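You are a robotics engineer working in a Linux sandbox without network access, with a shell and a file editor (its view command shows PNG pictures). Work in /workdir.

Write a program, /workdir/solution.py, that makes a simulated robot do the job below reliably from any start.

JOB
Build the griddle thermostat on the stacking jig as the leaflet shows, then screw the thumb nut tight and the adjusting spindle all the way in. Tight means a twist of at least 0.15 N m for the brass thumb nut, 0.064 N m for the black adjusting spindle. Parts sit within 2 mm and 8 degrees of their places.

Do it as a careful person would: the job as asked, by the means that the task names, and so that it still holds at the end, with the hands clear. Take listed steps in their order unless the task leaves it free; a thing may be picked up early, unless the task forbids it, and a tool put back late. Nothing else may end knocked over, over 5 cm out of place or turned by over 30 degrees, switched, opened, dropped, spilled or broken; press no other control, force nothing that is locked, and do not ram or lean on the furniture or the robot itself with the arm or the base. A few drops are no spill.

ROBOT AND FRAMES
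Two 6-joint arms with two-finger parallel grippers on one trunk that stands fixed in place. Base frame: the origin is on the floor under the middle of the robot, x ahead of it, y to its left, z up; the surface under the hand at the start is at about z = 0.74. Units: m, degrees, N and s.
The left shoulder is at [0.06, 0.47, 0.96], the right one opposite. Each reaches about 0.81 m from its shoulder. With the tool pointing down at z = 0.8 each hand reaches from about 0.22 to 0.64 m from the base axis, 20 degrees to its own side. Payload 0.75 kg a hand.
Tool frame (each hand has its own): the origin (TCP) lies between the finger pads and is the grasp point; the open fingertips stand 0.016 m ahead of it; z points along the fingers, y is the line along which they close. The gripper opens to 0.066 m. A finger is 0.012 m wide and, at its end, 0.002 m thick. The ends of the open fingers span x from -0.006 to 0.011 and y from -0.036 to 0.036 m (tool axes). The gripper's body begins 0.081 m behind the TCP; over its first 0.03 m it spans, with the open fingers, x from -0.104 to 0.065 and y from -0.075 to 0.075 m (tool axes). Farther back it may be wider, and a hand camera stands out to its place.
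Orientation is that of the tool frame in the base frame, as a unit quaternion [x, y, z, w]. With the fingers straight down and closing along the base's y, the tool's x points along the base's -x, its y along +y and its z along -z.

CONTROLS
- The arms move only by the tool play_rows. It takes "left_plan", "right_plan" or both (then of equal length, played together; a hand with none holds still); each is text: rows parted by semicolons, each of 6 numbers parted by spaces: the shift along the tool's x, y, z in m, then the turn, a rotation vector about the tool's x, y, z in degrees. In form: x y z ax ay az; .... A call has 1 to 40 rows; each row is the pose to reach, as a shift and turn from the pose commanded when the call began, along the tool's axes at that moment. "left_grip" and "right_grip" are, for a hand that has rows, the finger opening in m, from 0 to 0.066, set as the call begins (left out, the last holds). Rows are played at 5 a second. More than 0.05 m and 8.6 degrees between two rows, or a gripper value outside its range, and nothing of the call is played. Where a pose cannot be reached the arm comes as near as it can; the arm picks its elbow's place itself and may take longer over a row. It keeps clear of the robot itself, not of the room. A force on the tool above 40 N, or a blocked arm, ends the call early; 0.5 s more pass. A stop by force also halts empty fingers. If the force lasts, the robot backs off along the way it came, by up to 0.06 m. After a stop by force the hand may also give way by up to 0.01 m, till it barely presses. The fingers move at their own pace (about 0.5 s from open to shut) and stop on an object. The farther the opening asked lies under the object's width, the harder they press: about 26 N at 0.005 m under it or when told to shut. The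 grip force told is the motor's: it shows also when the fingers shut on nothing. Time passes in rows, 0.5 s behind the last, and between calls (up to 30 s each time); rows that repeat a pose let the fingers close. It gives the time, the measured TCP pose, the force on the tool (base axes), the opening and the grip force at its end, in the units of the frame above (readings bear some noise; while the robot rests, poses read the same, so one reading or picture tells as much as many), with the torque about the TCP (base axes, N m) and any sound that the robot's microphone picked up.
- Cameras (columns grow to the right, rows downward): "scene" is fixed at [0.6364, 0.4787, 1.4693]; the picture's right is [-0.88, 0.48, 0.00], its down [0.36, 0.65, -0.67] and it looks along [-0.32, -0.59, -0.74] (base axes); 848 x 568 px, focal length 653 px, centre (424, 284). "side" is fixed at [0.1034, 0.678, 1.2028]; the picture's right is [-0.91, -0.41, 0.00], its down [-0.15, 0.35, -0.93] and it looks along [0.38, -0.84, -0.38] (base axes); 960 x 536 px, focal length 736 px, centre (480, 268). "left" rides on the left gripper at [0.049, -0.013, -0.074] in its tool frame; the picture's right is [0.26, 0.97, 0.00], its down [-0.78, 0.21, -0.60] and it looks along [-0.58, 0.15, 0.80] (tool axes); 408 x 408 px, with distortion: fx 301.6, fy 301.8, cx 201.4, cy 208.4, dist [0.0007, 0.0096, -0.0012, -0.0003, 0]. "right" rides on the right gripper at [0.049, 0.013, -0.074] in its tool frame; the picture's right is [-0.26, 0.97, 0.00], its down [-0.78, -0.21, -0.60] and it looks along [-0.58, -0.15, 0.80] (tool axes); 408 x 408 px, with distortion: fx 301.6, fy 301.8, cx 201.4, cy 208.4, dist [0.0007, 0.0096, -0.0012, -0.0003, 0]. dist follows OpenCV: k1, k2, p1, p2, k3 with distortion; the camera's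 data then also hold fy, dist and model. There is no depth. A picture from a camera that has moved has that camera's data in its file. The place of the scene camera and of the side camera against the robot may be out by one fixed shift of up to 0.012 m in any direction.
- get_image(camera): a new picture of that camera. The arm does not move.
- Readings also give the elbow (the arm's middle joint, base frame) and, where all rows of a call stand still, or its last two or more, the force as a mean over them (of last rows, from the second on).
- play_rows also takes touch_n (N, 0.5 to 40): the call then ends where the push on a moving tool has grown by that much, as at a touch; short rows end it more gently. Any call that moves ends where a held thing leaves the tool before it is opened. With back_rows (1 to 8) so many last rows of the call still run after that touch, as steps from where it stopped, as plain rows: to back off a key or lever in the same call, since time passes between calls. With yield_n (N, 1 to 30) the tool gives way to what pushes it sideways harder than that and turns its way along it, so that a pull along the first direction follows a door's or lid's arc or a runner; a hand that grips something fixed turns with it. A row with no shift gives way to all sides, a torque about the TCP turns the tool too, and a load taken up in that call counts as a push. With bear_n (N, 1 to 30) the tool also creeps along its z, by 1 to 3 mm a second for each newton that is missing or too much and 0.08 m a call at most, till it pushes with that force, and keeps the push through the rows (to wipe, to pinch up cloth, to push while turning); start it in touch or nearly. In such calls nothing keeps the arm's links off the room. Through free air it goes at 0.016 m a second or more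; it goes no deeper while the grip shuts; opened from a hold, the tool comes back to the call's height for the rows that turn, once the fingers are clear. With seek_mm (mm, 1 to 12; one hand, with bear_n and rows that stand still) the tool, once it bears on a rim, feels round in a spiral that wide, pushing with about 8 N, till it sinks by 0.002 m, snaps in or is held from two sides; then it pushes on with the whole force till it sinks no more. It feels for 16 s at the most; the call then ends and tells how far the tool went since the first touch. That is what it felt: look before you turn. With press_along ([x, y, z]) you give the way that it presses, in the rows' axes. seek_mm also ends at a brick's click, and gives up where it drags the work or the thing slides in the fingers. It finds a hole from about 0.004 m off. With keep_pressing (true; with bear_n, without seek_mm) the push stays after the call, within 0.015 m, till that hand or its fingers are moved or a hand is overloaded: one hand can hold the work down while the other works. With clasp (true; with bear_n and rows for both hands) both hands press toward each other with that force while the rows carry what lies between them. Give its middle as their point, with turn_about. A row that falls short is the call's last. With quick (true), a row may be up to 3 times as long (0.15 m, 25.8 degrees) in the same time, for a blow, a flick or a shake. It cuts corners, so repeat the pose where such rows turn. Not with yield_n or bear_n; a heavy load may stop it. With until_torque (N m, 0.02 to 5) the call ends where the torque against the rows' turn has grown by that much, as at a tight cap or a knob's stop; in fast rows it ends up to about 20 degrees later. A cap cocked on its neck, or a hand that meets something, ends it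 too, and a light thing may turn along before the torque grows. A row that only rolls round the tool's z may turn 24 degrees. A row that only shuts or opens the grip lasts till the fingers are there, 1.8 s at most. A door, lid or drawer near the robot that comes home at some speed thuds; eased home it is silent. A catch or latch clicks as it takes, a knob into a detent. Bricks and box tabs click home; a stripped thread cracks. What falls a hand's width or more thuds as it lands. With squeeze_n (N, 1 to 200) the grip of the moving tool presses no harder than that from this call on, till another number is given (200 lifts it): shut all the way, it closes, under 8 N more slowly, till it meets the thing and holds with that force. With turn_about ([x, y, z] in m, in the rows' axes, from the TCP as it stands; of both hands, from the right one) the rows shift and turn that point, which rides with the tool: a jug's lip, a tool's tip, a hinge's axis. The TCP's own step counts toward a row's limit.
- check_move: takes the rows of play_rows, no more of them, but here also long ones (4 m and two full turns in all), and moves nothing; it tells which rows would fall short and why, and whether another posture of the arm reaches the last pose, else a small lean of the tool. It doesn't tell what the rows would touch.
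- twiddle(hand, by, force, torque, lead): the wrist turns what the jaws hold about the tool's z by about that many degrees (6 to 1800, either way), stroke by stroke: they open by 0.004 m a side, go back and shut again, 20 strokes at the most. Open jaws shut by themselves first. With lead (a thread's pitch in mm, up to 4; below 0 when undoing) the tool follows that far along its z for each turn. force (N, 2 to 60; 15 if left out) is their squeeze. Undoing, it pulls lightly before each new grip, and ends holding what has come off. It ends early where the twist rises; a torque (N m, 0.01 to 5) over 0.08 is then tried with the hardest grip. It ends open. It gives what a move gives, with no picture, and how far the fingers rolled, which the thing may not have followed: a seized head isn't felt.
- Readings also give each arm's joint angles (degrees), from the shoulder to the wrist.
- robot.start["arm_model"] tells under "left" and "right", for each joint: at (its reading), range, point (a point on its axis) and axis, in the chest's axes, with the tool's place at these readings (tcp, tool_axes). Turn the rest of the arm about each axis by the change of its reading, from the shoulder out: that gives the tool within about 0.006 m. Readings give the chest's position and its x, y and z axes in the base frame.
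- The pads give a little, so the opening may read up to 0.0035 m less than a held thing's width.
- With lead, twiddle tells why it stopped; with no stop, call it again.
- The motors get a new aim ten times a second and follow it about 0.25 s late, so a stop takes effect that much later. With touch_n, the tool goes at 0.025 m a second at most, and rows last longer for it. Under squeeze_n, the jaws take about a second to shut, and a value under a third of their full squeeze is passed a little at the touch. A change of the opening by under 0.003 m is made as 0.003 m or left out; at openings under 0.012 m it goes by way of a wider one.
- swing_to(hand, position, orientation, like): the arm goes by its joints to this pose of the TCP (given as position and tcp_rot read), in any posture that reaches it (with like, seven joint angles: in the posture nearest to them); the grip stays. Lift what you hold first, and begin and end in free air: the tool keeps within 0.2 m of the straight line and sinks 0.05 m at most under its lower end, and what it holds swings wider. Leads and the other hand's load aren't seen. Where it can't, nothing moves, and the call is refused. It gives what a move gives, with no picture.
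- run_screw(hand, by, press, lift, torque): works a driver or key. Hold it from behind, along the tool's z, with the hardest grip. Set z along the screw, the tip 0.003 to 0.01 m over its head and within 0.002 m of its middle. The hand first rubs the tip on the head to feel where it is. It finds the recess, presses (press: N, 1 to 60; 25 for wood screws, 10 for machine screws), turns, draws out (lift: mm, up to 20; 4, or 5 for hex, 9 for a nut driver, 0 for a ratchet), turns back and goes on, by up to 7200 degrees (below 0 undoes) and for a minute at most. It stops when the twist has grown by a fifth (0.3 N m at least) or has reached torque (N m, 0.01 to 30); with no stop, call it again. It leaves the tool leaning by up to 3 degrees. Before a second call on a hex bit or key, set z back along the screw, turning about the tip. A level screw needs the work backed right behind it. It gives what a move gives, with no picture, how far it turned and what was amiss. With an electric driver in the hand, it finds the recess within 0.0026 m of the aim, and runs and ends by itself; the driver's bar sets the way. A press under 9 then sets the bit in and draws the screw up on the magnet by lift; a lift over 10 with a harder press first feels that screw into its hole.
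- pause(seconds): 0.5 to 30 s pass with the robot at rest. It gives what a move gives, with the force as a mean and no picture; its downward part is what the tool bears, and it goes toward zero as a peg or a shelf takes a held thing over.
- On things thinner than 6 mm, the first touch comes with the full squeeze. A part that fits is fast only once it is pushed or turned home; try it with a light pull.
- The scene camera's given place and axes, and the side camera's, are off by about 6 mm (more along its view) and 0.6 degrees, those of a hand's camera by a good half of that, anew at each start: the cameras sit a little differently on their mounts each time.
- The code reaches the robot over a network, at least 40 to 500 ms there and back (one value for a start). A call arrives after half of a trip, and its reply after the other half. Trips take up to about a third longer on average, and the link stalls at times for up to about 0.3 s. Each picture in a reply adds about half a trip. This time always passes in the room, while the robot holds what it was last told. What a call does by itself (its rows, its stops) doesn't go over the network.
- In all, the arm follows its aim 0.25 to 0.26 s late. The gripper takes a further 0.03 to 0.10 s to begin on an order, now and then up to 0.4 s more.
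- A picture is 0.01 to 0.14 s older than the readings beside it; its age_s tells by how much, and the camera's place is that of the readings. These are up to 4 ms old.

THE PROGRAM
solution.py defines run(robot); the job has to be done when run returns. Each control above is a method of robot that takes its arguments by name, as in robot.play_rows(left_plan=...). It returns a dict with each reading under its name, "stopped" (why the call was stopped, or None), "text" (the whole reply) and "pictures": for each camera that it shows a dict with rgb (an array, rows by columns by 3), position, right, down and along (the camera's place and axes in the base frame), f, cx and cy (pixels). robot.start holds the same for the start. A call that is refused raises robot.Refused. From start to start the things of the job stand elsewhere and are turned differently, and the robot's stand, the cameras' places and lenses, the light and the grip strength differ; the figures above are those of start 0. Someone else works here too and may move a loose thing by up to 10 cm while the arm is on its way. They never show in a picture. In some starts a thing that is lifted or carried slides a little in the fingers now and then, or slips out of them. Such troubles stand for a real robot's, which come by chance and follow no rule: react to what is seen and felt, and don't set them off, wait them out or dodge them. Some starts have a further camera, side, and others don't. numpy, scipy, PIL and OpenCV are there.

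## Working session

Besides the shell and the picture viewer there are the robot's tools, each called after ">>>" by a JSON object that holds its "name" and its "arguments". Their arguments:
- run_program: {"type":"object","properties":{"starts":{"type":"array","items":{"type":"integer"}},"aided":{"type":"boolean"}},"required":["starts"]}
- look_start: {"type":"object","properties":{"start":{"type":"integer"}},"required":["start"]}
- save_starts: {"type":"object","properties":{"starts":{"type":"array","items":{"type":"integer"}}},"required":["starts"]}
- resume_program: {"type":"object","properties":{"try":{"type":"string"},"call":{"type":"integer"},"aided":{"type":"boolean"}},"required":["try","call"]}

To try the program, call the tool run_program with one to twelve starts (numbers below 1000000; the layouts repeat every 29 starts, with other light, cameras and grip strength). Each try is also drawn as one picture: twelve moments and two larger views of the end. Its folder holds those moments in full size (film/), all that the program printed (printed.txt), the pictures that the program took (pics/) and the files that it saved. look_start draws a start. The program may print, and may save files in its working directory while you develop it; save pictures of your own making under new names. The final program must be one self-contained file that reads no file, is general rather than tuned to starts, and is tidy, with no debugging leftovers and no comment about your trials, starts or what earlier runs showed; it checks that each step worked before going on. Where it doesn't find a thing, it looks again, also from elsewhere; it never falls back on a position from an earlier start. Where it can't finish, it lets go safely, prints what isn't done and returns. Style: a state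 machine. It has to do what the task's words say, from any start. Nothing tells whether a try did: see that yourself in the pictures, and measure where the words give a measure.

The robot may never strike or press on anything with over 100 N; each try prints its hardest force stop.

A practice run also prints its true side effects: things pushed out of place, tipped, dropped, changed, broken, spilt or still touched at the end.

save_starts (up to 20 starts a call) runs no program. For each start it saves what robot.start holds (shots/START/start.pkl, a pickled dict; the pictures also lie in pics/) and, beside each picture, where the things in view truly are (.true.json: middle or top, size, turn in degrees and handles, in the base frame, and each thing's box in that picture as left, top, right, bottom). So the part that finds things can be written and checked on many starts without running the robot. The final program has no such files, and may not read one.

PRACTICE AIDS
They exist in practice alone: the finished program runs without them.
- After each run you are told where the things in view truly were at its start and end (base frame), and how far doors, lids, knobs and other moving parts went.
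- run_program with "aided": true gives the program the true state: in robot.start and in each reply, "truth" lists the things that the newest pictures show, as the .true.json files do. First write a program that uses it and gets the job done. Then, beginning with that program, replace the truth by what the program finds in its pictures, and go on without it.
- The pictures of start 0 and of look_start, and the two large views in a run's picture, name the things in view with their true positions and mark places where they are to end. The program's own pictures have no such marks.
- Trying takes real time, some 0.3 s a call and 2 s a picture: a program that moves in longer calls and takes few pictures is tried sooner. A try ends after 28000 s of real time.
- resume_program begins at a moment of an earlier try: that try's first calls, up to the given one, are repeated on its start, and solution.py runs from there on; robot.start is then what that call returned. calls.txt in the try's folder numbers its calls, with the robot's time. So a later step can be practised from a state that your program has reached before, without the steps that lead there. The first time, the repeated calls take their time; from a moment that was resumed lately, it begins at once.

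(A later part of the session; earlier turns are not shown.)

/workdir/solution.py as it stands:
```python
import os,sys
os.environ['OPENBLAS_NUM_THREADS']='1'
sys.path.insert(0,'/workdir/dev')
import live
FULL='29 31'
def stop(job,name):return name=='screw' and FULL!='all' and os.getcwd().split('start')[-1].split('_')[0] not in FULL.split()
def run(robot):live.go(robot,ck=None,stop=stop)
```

View /workdir/v/a.png

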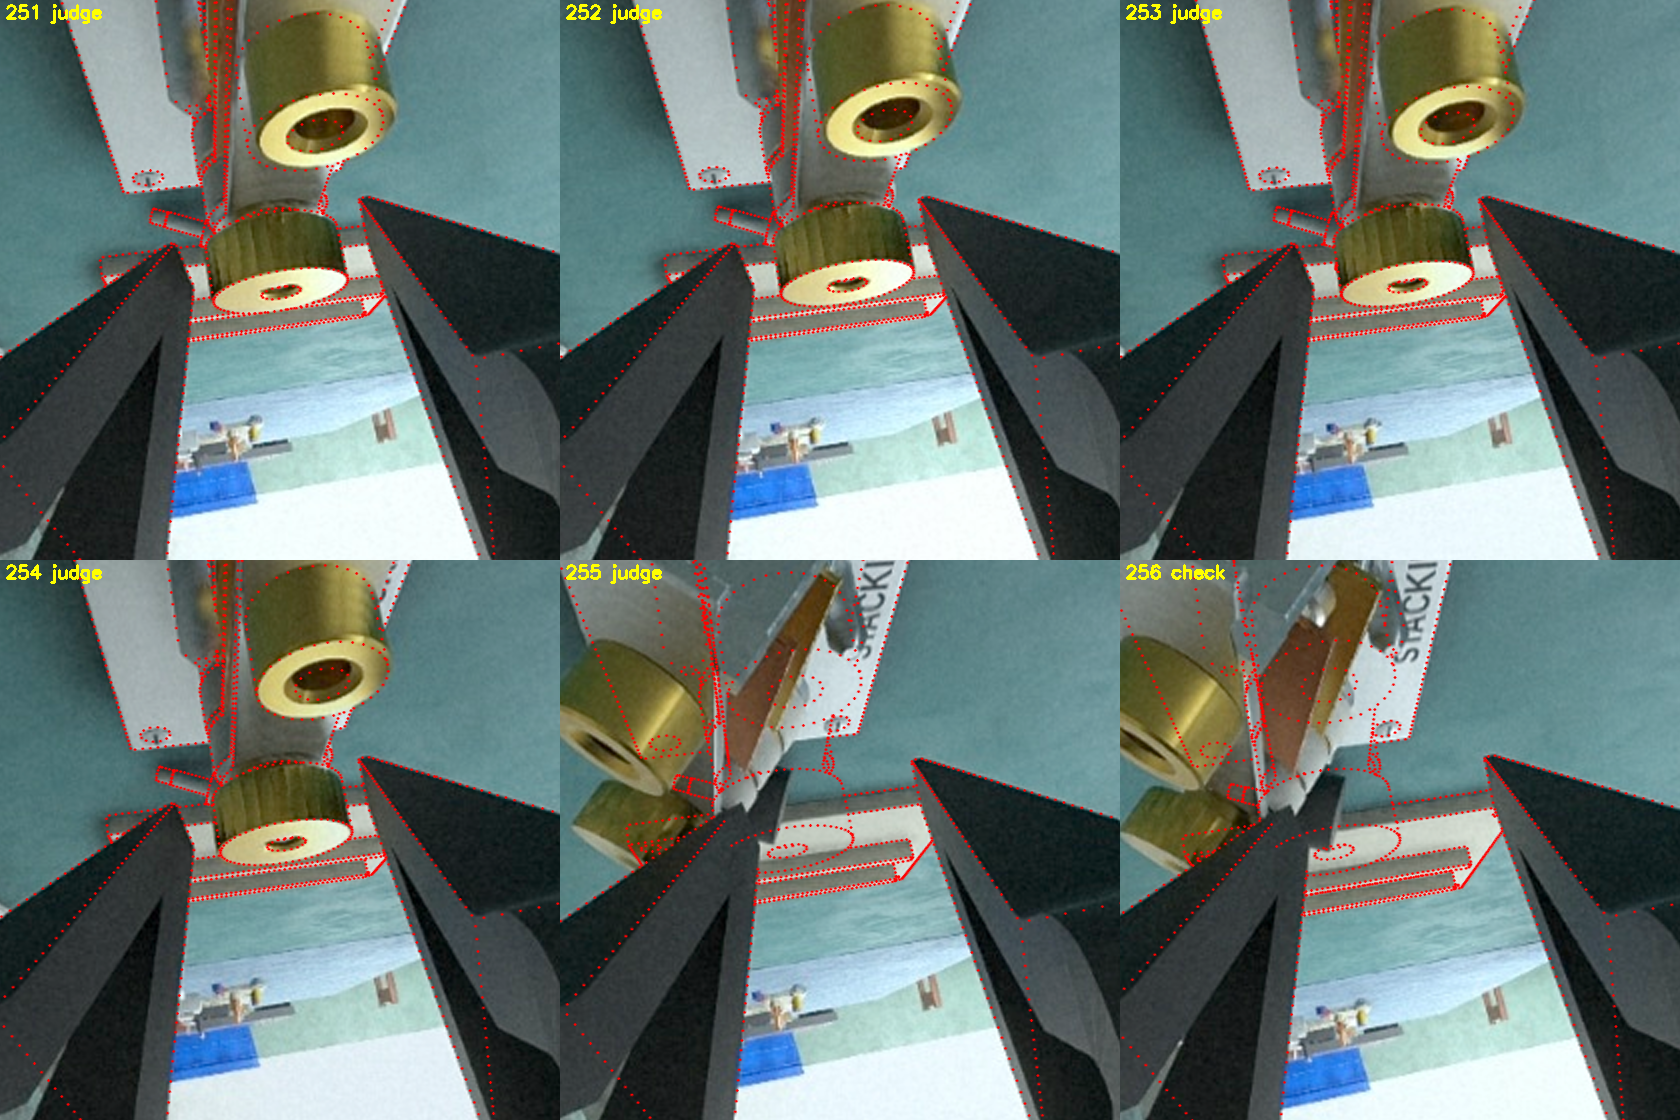

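```bash
cd /workdir
echo 33; awk '/== thread.*tube/{f=1} /== locate.*ring/{if(f)exit} f' runs/026_start33/log.txt | cut -c1-170; echo 38; awk '/== pick.*bimetal/{f=1} /== survey_parts/{if(f)exit} f' runs/026_start38/log.txt | cut -c1-200 | head -70
```

```text
33
== thread n164 t393 cpu62 tube tube
    glide n165 r err [1.5 0.6 -0.6 0.2 -0.0 0.1] F [2.3 0.9 -1.6] op 10.6 ease 41
    glide n167 r err [-1.4 -1.1 -3.3 -0.0 0.2 -0.0] F [9.2 8.2 -1.7] op 10.6 ease 16
    look 113 r cam [-0.2 0.0 -0.0 -0.0 -0.0 0.0] part [-0.0 0.0 -0.1 -0.1 0.0 -0.0] *tube 0.51
    glide n169 r err [-0.9 0.3 2.3 0.2 0.0 0.1] F [-7.5 -6.5 -0.8] op 10.6 ease 17
    look 114 r cam [0.0 0.2 0.1 0.0 0.0 0.0] part [0.0 0.0 -0.0 0.0 -0.0 0.0] spind 0.18 *tube 0.54
    glide n171 r err [-0.5 0.1 -0.6 0.2 -0.0 -0.1] F [0.9 2.0 -1.2] op 10.6 ease 17
    look 115 r cam [-0.1 -0.0 -0.0 0.0 -0.0 0.0] part [0.0 0.0 -0.0 -0.0 0.1 -0.0] *tube 0.54
    dip True trims 5 [0.3 0.0 -2.0] F [2.0 1.4 1.3]
== lower n178 t416 cpu63 tube tube
    look 116 r cam [0.1 -0.0 -0.0 0.0 0.0 -0.0] part [0.1 0.0 -0.1 0.0 0.0 0.0] *tube 0.56
    glide n180 r err [1.2 -0.6 -0.0 -0.1 0.1 -0.0] F [-9.8 -10.2 1.0] op 10.6 ease 17
    glide n181 r err [0.9 0.2 -0.3 0.1 0.1 0.2] F [1.3 1.6 2.2] op 10.6 ease 18
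    glide n182 r err [0.9 0.7 1.5 0.3 0.1 -0.0] F [0.8 -0.2 4.9] op 10.6 ease 18
    look 117 r cam [-0.3 0.1 0.0 -0.0 -0.0 -0.0] part [0.1 -0.2 0.1 0.0 1.3 -0.2] *tube 0.57
    glide n185 r err [-0.2 -0.6 0.9 0.0 -0.1 -0.1] F [-1.0 -1.6 -1.1] op 17.6 ease 17
== check n185 t426 cpu63 tube tube
    look 118 r cam [0.1 -0.1 0.0 0.0 -0.0 0.0] part [0.3 0.1 0.2 -0.9 0.5 0.0] *tube 0.51
    look 119 r cam [-0.0 -0.1 -0.1 -0.0 -0.0 0.0] part [0.0 0.4 -0.1 0.8 -0.1 -0.0] *tube 0.70
CHECK tube match 0.70 [ 0.24  0.6   0.13 -0.12  0.38 -0.09]
== choose n188 t432 cpu63 ring tube
38
== pick n99 t316 cpu55 bimetal bimetal
    glide n101 l err [-1.1 -0.2 -0.6 -0.0 0.3 -0.4] F [-1.2 0.1 0.0] op 25.0 ease 33
    look 95 l cam [0.8 0.2 0.2 -0.0 -0.1 0.1] part [-0.2 0.1 0.0 -0.0 -0.0 0.1] *bimet 0.88
    glide n103 l err [0.3 -0.2 -0.0 -0.1 -0.0 -0.0] F [1.0 -0.9 -0.3] op 25.0 ease 30
    look 96 l cam [-0.6 0.3 -0.3 0.0 0.0 -0.0] part [0.0 0.0 0.0 -0.0 -0.0 0.1] *bimet 0.85
    glide n105 l err [-1.5 0.3 -1.0 -0.1 0.2 -0.5] F [-0.4 0.1 -1.7] op 25.0 ease 29
    glide n106 l err [-1.2 0.2 0.5 -0.1 0.2 -0.4] F [-4.5 2.6 0.6] op 25.0 ease 29
    glide n107 l err [-0.4 -0.8 -0.7 0.0 0.1 -0.0] F [-0.9 0.0 -0.5] op 25.0 ease 29
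    glide n109 l err [0.5 -1.4 0.0 -0.3 -0.2 -0.2] F [3.3 -1.4 -0.7] op 14.7 ease 32
    look 97 l cam [0.1 -0.0 0.0 -0.0 -0.0 -0.0] part [-0.1 -0.0 -0.4 1.0 1.0 0.5] *bimet 0.87
== route n110 t337 cpu56 bimetal bimetal
   carry goal left score -3.4 tip [15.1 -0.1 -1.4] z [ 0.49 -0.02 -0.87] w16 to [495.1 -7.2 760.5] y-90
== thread n110 t337 cpu56 bimetal bimetal
    glide n111 l err [-0.8 -0.0 0.6 -0.1 0.2 -0.1] F [-0.5 -0.1 0.5] op 14.7 ease 35
    glide n113 l err [1.0 -0.6 0.3 -0.2 -0.3 -0.2] F [5.9 -5.2 -0.5] op 14.7 ease 15
    look 98 l cam [-0.0 0.0 -0.2 -0.0 0.0 -0.0] part [0.1 -0.0 -0.0 0.1 -0.1 0.1] *bimet 0.80
    glide n115 l err [-0.7 -0.2 -2.3 0.1 0.1 -0.1] F [-2.9 1.2 -1.4] op 14.7 ease 15
    look 99 l cam [-0.2 -0.1 -0.0 0.0 0.0 -0.1] part [-0.0 0.0 0.0 0.2 0.8 -0.0] *bimet 0.73
    glide n117 l err [0.3 -1.1 -1.1 0.1 0.1 0.0] F [1.0 -0.3 -1.8] op 14.7 ease 14
    look 100 l cam [0.3 -0.2 -0.2 -0.0 -0.0 0.0] part [-0.1 0.0 0.0 0.0 -0.3 0.0] *bimet 0.74
    dip False trims 5 [0.1 -0.5 -1.6] F [0.6 0.1 3.5]
    glide n125 l err [0.3 -0.8 0.6 -0.2 -0.2 -0.2] F [5.6 -4.6 -0.6] op 14.7 ease 15
    look 101 l cam [0.3 -0.3 0.0 -0.0 -0.0 -0.0] part [-0.0 0.0 0.1 0.2 0.3 0.1] *bimet 0.75
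    dip True trims 2 [-0.4 0.7 -4.6] F [-4.9 3.6 0.7]
== lower n129 t369 cpu56 bimetal bimetal
    look 102 l cam [-0.3 0.1 -0.1 0.0 0.0 -0.0] part [-0.1 -0.0 0.0 0.1 0.1 0.0] *bimet 0.81
    glide n131 l err [1.0 -0.1 -3.3 -0.1 -0.3 0.0] F [5.0 -3.8 0.7] op 14.7 ease 14
    glide n132 l err [1.2 -0.5 5.6 -0.4 -0.5 -0.2] F [-4.3 5.7 6.5] op 14.7 ease 14
    glide n133 l err [2.2 -3.8 13.7 -1.1 -0.4 -0.2] F [-10.1 9.4 11.1] op 1.0 ease 12
lower: the bimetal is not in the hand as it should be
== recover n133 t376 cpu56 bimetal bimetal
    glide n135 l err [0.2 -0.2 1.8 0.0 0.0 -0.1] F [2.1 -2.1 -4.6] op 21.8 ease 13
== choose n135 t381 cpu57 bimetal bimetal
== locate n135 t381 cpu57 bimetal bimetal
    look 103 l cam [-0.1 -0.1 -0.1 -0.0 -0.1 -0.0] part [0.0 0.0 0.0 0.0 0.0 0.0] 
    look 104 l cam [0.0 -0.1 0.1 -0.1 -0.0 -0.1] part [0.0 0.0 0.0 0.0 0.0 0.0] 
     finds [491.3 -27.3 762.3] y-91 t27 c0.20 e-0.62 w-0.47 | [492.8 -26.3 761.6] y-91 t12 c0.18 e-0.62 w-0.51 | [494.0 -27.0 760.4] y-91 t8 c0.16 e-0.60 w-0.52
   find 1 in 2 :  0.3s
    look 105 l cam [0.0 0.0 0.0 0.0 0.0 0.0] part [0.0 0.0 0.0 0.0 0.0 0.0] 
    look 106 r cam [-0.1 0.3 0.3 -0.1 -0.1 0.0] part [0.0 0.0 0.0 0.0 0.0 0.0] 
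    look 107 r cam [0.2 -0.2 -0.1 -0.0 0.0 0.0] part [0.0 0.0 0.0 0.0 0.0 0.0] 
     finds [493.5 -29.9 764.4] y-93 t71 c0.13 e-0.62 w-0.56 | [495.3 -27.6 764.4] y89 t36 c0.10 e-0.65 w-0.58 | [495.5 -29.1 763.8] y-93 t36 c0.14 e-0.66 w-0.59
   find 1 in 3 :  0.4s
```

```bash
cd /workdir; grep -n "^==" runs/026_start31/log.txt | head -16 | cut -c1-60 | tr '\n' '|'; echo; awk '/== plan.*bimetal/{f++} f==1||f==2' runs/026_start31/log.txt | cut -c1-200 | head -40; grep "find " runs/026_start31/log.txt | head -12 | cut -c1-150
```

```text
1:== start n0 t0 cpu1 bracket |2:== survey_fixtures n2 t2 cpu1 bracket |7:== survey_parts n47 t155 cpu20 bracket |14:== choose n94 t359 cpu78 bracket |15:== survey_parts n94 t359 cpu78 bracket |19:== choose n143 t524 cpu108 bracket |20:== locate n143 t524 cpu108 bracket bracket|27:== plan n147 t540 cpu110 bracket bracket|29:== pick n147 t540 cpu110 bracket bracket|38:== route n158 t566 cpu110 bracket bracket|40:== thread n158 t566 cpu110 bracket bracket|49:== lower n172 t590 cpu111 bracket bracket|54:== check n177 t596 cpu111 bracket bracket|58:== choose n180 t603 cpu111 bimetal bracket|59:== locate n180 t603 cpu111 bimetal bimetal|66:== plan n185 t620 cpu113 bimetal bimetal|
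== plan n185 t620 cpu113 bimetal bimetal
   carry goal left score -18.2 tip [44.0 0.0 5.2] z [ 0.56  0.32 -0.77] w7 to [543.9 -9.2 772.6] y-90
== pick n185 t620 cpu121 bimetal bimetal
    glide n187 l err [14.9 10.6 7.2 -0.4 -0.1 2.5] F [-0.6 1.7 -0.9] op 15.7 ease 13
    look 167 l cam [-0.3 0.0 -0.3 -0.0 0.1 -0.1] part [0.4 0.4 0.0 -0.0 -0.0 -0.4] *bimet 0.71
    glide n189 l err [13.9 9.5 6.0 -0.6 0.2 2.2] F [-0.3 0.5 0.1] op 15.7 ease 13
    look 168 l cam [-0.1 -0.1 0.1 -0.0 0.1 -0.0] part [-0.4 -0.1 -0.0 0.0 -0.1 0.5] *bimet 0.52
    glide n191 l err [15.9 9.5 6.4 -0.6 -0.1 2.6] F [0.6 -0.7 -1.8] op 15.7 ease 12
    glide n192 l err [14.4 8.7 6.7 -0.4 -0.3 2.0] F [0.0 -1.2 -1.9] op 15.7 ease 12
    glide n193 l err [15.2 9.3 7.0 -0.7 -0.1 2.4] F [0.5 0.5 -2.1] op 15.7 ease 12
    glide n194 l err [15.3 8.8 7.1 -0.7 -0.3 2.4] F [0.2 0.2 -0.4] op 15.7 ease 12
pick: the bimetal is not in the hand as it should be
== recover n195 t654 cpu121 bimetal bimetal
    glide n197 l err [14.4 9.7 7.3 -0.8 -0.4 2.2] F [1.8 -1.1 -0.7] op 12.9 ease 14
== choose n197 t658 cpu121 bimetal bimetal
== locate n197 t658 cpu121 bimetal bimetal
    look 169 l cam [-0.3 0.3 0.0 0.1 -0.1 0.0] part [0.0 0.0 0.0 0.0 0.0 0.0] 
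    look 170 l cam [-0.2 0.1 0.1 0.0 0.0 -0.0] part [0.0 0.0 0.0 0.0 0.0 0.0] 
     finds [481.6 176.6 762.4] y-90 t0 c0.79 e0.76 w1.11 | [481.6 176.6 762.4] y-90 t0 c0.79 e0.76 w1.11 | [481.6 176.6 762.7] y-90 t0 c0.79 e0.77 w1.09
   find 1 in 2 : bimetal [481.6 176.6 762.4] y-90 t0 0.9s
    look 171 l cam [-0.2 0.3 0.1 0.1 -0.0 0.0] part [0.0 0.0 0.0 0.0 0.0 0.0] 
    look 172 l cam [-0.2 0.0 0.1 0.0 0.0 -0.0] part [0.0 0.0 0.0 0.0 0.0 0.0] 
== plan n201 t671 cpu123 bimetal bimetal
   carry goal left score -20.0 tip [11.0 0.0 2.4] z [ 0.77  0.   -0.64] w16 to [543.9 -9.2 772.6] y-90
== pick n201 t671 cpu213 bimetal bimetal
    glide n203 l err [12.5 11.6 5.0 -0.4 -0.1 2.4] F [0.4 -0.7 -1.1] op 24.9 ease 45
    look 173 l cam [-0.8 -0.4 -0.1 0.0 0.0 0.0] part [-0.1 0.3 0.0 0.0 -0.0 0.1] *bimet 0.79
    glide n205 l err [13.5 11.0 6.7 -0.7 -0.1 2.4] F [0.5 0.3 -0.5] op 24.9 ease 44
    look 174 l cam [-0.3 -0.0 -0.1 0.0 0.0 0.0] part [-0.1 0.0 0.0 -0.0 -0.0 -0.0] *bimet 0.69
    glide n207 l err [12.2 9.8 5.2 -0.6 0.1 2.4] F [-4.5 0.9 -0.4] op 24.9 ease 44
    glide n208 l err [11.8 10.0 4.1 -0.6 0.3 2.2] F [-3.7 0.8 -0.7] op 24.9 ease 43
    glide n209 l err [12.0 11.1 3.6 -0.5 0.1 2.4] F [-0.9 0.4 -1.4] op 24.9 ease 43
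    glide n210 l err [11.6 10.1 4.0 -0.5 0.2 2.3] F [-1.7 1.4 -1.0] op 24.9 ease 43
pick: the bimetal is not in the hand as it should be
== recover n211 t725 cpu213 bimetal bimetal
    glide n213 l err [12.0 9.0 8.5 -0.7 -0.3 2.1] F [1.9 -0.9 0.1] op 22.1 ease 46
== choose n213 t730 cpu213 bimetal bimetal
== locate n213 t730 cpu213 bimetal bimetal
    look 175 l cam [0.1 0.4 -0.2 0.1 -0.0 0.0] part [0.0 0.0 0.0 0.0 0.0 0.0] 
    look 176 l cam [0.1 -0.1 0.3 0.0 -0.0 -0.0] part [0.0 0.0 0.0 0.0 0.0 0.0] 
   find 1 in 18 : jig [543.3 -25.4 760.1] y-90 t0 3.3s
   find 1 in 18 : leaflet [740.3 78.0 873.6] y-99 t0 1.2s
   find 2 in 18 : rack [523.6 175.2 749.3] y-90 t0; tray [543.0 -230.8 755.0] y-90 t0 4.4s
   find 11 in 22 : brass [523.6 183.6 763.4] y-90 t0; copper [408.5 78.3 747.5] y101 t4; bimetal [481.5 177.1 762.5] y-90 t0; ring [433.0 -106.1 744.0
   find 1 in 25 :  3.1s
   find 1 in 28 :  3.2s
   find 1 in 31 :  3.9s
   find 1 in 34 :  3.5s
   find 1 in 37 :  3.8s
   find 11 in 16 : copper [408.9 78.2 745.9] y101 t3; brass [523.1 183.7 763.5] y-90 t0; ring [633.0 -171.5 744.1] y-4 t0; bimetal [481.1 177.1 762.5]
   find 1 in 19 :  0.9s
   find 1 in 22 : ring [576.1 -345.4 744.0] y10 t0 1.3s
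```

```bash
cd /workdir && wc -l src/*.py dev/*.py && cat build.py dev/wrap.py dev/live.py
```

```text
   110 src/a_base.py
   172 src/b_shape.py
   138 src/c_view.py
    83 src/d_things.py
   212 src/e_belief.py
   213 src/f_arm.py
   316 src/g_plan.py
   294 src/h_search.py
   271 src/i_bench.py
   397 src/j_job.py
    36 dev/arm.py
   110 dev/ba.py
    23 dev/ba2.py
    20 dev/ba3.py
    14 dev/ck.py
    29 dev/fing.py
    58 dev/fing2.py
    56 dev/geo.py
   159 dev/harness.py
    26 dev/kf.py
    25 dev/kf2.py
    46 dev/kin.py
    27 dev/leaf.py
    38 dev/lib.py
    92 dev/live.py
    12 dev/lk.py
    21 dev/plot.py
    15 dev/show.py
    33 dev/sid.py
    23 dev/sid2.py
    13 dev/sv.py
    16 dev/t1.py
    13 dev/t10.py
     7 dev/t11.py
     5 dev/t12.py
    19 dev/t13.py
    14 dev/t14.py
    20 dev/t15.py
    13 dev/t16.py
    11 dev/t17.py
    32 dev/t18.py
    15 dev/t19.py
    18 dev/t2.py
    17 dev/t20.py
    32 dev/t21.py
    17 dev/t22.py
     7 dev/t23.py
     8 dev/t3.py
    10 dev/t4.py
     8 dev/t5.py
    14 dev/t6.py
    16 dev/t7.py
    10 dev/t8.py
     9 dev/t9.py
    10 dev/wrap.py
  3423 total
import glob
parts=[open(f).read().strip('\n') for f in sorted(glob.glob('/workdir/src/*.py'))]
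open('/workdir/solution.py','w').write('\n\n\n'.join(parts)+'\n')
"""wrap.py 'full starts' [ck] -> dev solution.py; starts not listed stop before screwing"""
import sys
open('/workdir/solution.py','w').write('''import os,sys
os.environ['OPENBLAS_NUM_THREADS']='1'
sys.path.insert(0,'/workdir/dev')
import live
FULL=%r
def stop(job,name):return name=='screw' and FULL!='all' and os.getcwd().split('start')[-1].split('_')[0] not in FULL.split()
def run(robot):live.go(robot,ck=%r,stop=stop)
'''%(sys.argv[1],sys.argv[2] if len(sys.argv)>2 else None))
"""dev wrapper: logging + checkpoints around src"""
import lib
from lib import *
import io,traceback
class Rob:
    def __init__(s,r):s.r=r;s.start=r.start;s.n=0;s.Refused=r.Refused;s.truth={};s.t=0;s.pic=None
    def __getattr__(s,k):
        if k.startswith('__'):raise AttributeError(k)
        f=getattr(s.r,k)
        def g(**kw):
            o=f(**kw);s.n+=1;s.last=o;s.t=o.get('t',s.t)
            if k=='get_image':s.truth=o.get('truth') or []
            else:
                x=[l for l in o['text'].split('\n') if l.strip() and(':' not in l or l.split(':')[0].split('_')[0].split(' ')[0] not in('t','left','right','chest'))]
                if x or o['stopped']:L('   !! n%d'%s.n,o['stopped'],x)
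            return o
        return g
LOG=None;R=None;NL=[0]
def L(*a):print(*a,file=LOG,flush=True)
lib.print=L
def V(d):return '['+' '.join('%.1f'%x for x in d)+']'
def wrap_(cls,name,f):
    o=getattr(cls,name);setattr(cls,name,lambda s,*a,**k:f(o,s,*a,**k))
JOB=[None]
def observe(o,s,view,arm):
    T0=arm.camera;p=JOB[0].part;P0=p.own if p else None;m=o(s,view,arm)
    if JOB[0].cur not in('survey_fixtures','survey_parts','judge'):
        L('    look',NL[0],arm.name[0],'cam',V(gap(arm.camera,T0)*U6),'part',V(gap(p.own,P0)*U6) if p else '',' '.join('%s%s %.2f'%('*'*(t is p),t.kind[:5],x) for t,x in m.items() if t is p or x<.35))
    pickle.dump((NL[0],JOB[0].cur,cv2.imencode('.jpg',view.rgb,[1,93])[1],view.T,view.f,view.c,[(t.kind,t.T) for t in s.things],arm.name,arm.tool,arm.opening),LOOKS);LOOKS.flush();NL[0]+=1
    return m
wrap_(Belief,'observe',observe)
def glide(o,s,T,*a,**k):
    o(s,T,*a,**k);r=s.reply;L('    glide n%d'%R.n,s.name[0],'err',V(gap(s.tool,T)*U6),'F',V(r[s.name+'_ft_force']),'op %.1f'%(s.opening*1e3),'ease %.0f'%s.ease(T))
wrap_(Arm,'glide',glide)
def dip(o,s,mouth):
    n=R.n;ok=o(s,mouth);L('    dip',ok,'trims',R.n-n-1,V((apply(s.part.T,s.steps[0].lead)-mouth)*1e3),'F',V(s.arm.reply[s.arm.name+'_ft_force']));return ok
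wrap_(Job,'dip',dip)
def find(o,s,kinds,shots,*a,**k):
    t0=time.process_time();F=o(s,kinds,shots,*a,**k)
    L('   find',len(kinds),'in',len(shots),':','; '.join('%s %s y%.0f t%.0f'%(t.kind,V(apply(t.T,t.shape.centre)*1e3),yaw_of(t.T)/DEG,tilt_of(t.T)/DEG) for t in F),'%.1fs'%(time.process_time()-t0));return F
wrap_(Bench,'find',find)
def finds(o,s,*a):
    F=o(s,*a)
    if JOB[0].cur=='locate':L('     finds',' | '.join('%s y%.0f t%.0f c%.2f e%.2f w%.2f'%(V(apply(f.T,s.shape.centre)*1e3),yaw_of(f.T)/DEG,tilt_of(f.T)/DEG,f.colour,f.edges,f.worth) for f in F[:3]))
    return F
wrap_(Search,'finds',finds)
TQ=['']
def play(o,s,aims,grip=None,**k):
    try:o(s,aims,grip,**k)
    finally:
        j=JOB[0]
        if j.cur=='stroke' and grip==0:
            r=s.reply;F=np.array(r[s.name+'_ft_force']);M=np.array(r[s.name+'_torque'])+cross(s.tool[:3,3]-j.part.T[:3,3],F)
            TQ[0]='F%s Mz %.3f grip %.1f op %.1f'%(V(F),M[2],r[s.name+'_gripper_force'],s.opening*1e3)
wrap_(Arm,'play',play)
SH={id(v):k for k,v in SHAPES.items()}
class Pk(pickle.Pickler):
    def persistent_id(s,o):
        if isinstance(o,Rob):return 'robot'
        if o is getattr(R,'Refused',1):return 'refused'
        if isinstance(o,Shape):return SH.get(id(o))
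        if isinstance(o,Step):return 'step%d'%STEPS.index(o)
class Un(pickle.Unpickler):
    def persistent_load(s,k):return R if k=='robot' else getattr(R,'Refused',Stuck) if k=='refused' else STEPS[int(k[4:])] if k[:4]=='step' else SHAPES[k]
def enter(o,s,state):
    s.cur=state.__name__;p=s.part
    if s.cur not in('stroke','judge'):L('== %s n%d t%.0f cpu%.0f'%(s.cur,R.n,R.t,time.process_time()),s.steps[0].kind if s.steps else '',p.kind if p else '')
    if s.cur in('choose','thread','screw','hand_over','pick','check'):
        for a in s.arms:a.reply={k:v for k,v in a.reply.items() if k!='pictures'}
        with open('ck%d_%s.pkl'%(R.n,s.cur),'wb') as f:Pk(f).dump((s,NL[0]))
    nxt=o(s,state);c=s.carry
    if s.cur=='judge':L('   STROKE n%d turns %.2f h %.2f stops %d'%(R.n,s.turns,s.height_of_part()*1e3,len(s.stops)),TQ[0])
    if s.cur=='survey_fixtures':L('   shifts',[V(a.shift*1e3) for a in s.arms],'bases',[V((a.base[:3,3]-a.shoulder)*1e3) for a in s.arms])
    if s.cur in('plan','route') and c:
        g=c.grip.T;L('   carry',c.route,c.arm.name,'score %.1f'%c.score,'tip',V(apply(g,TIP)*1e3),'z',np.round(g[:3,2],2),'w%.0f'%(c.grip.width*1e3),'to',V(c.to[:3,3]*1e3),'y%.0f'%(yaw_of(c.to)/DEG))
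    return nxt
wrap_(Job,'enter',enter)
def go(robot,ck=None,stop=None):
    global LOG,R,LOOKS
    LOG=open('log.txt','w');LOOKS=open('looks.pkl','wb');R=Rob(robot)
    if ck:
        job,NL[0]=Un(open(ck,'rb')).load();R.n=int(os.path.basename(ck)[2:].split('_')[0])
        for a in job.arms:a.read(robot.start)
        first=job.cur;job.start=getattr(job,first)
    else:job=Job(R)
    JOB[0]=job
    if stop:
        e=Job.enter
        Job.enter=lambda s,st:None if stop(s,st.__name__) else e(s,st)
    try:job.run()
    except Exception:L(traceback.format_exc());print(traceback.format_exc()[-300:])
    print('left',[s.kind for s in job.steps],'n',R.n,'cpu %.0f'%time.process_time(),'repeats',{'%d%s'%(11-k[0],k[1]):v for k,v in job.visits.items() if v>1 and k[1] not in('choose','judge')})
```

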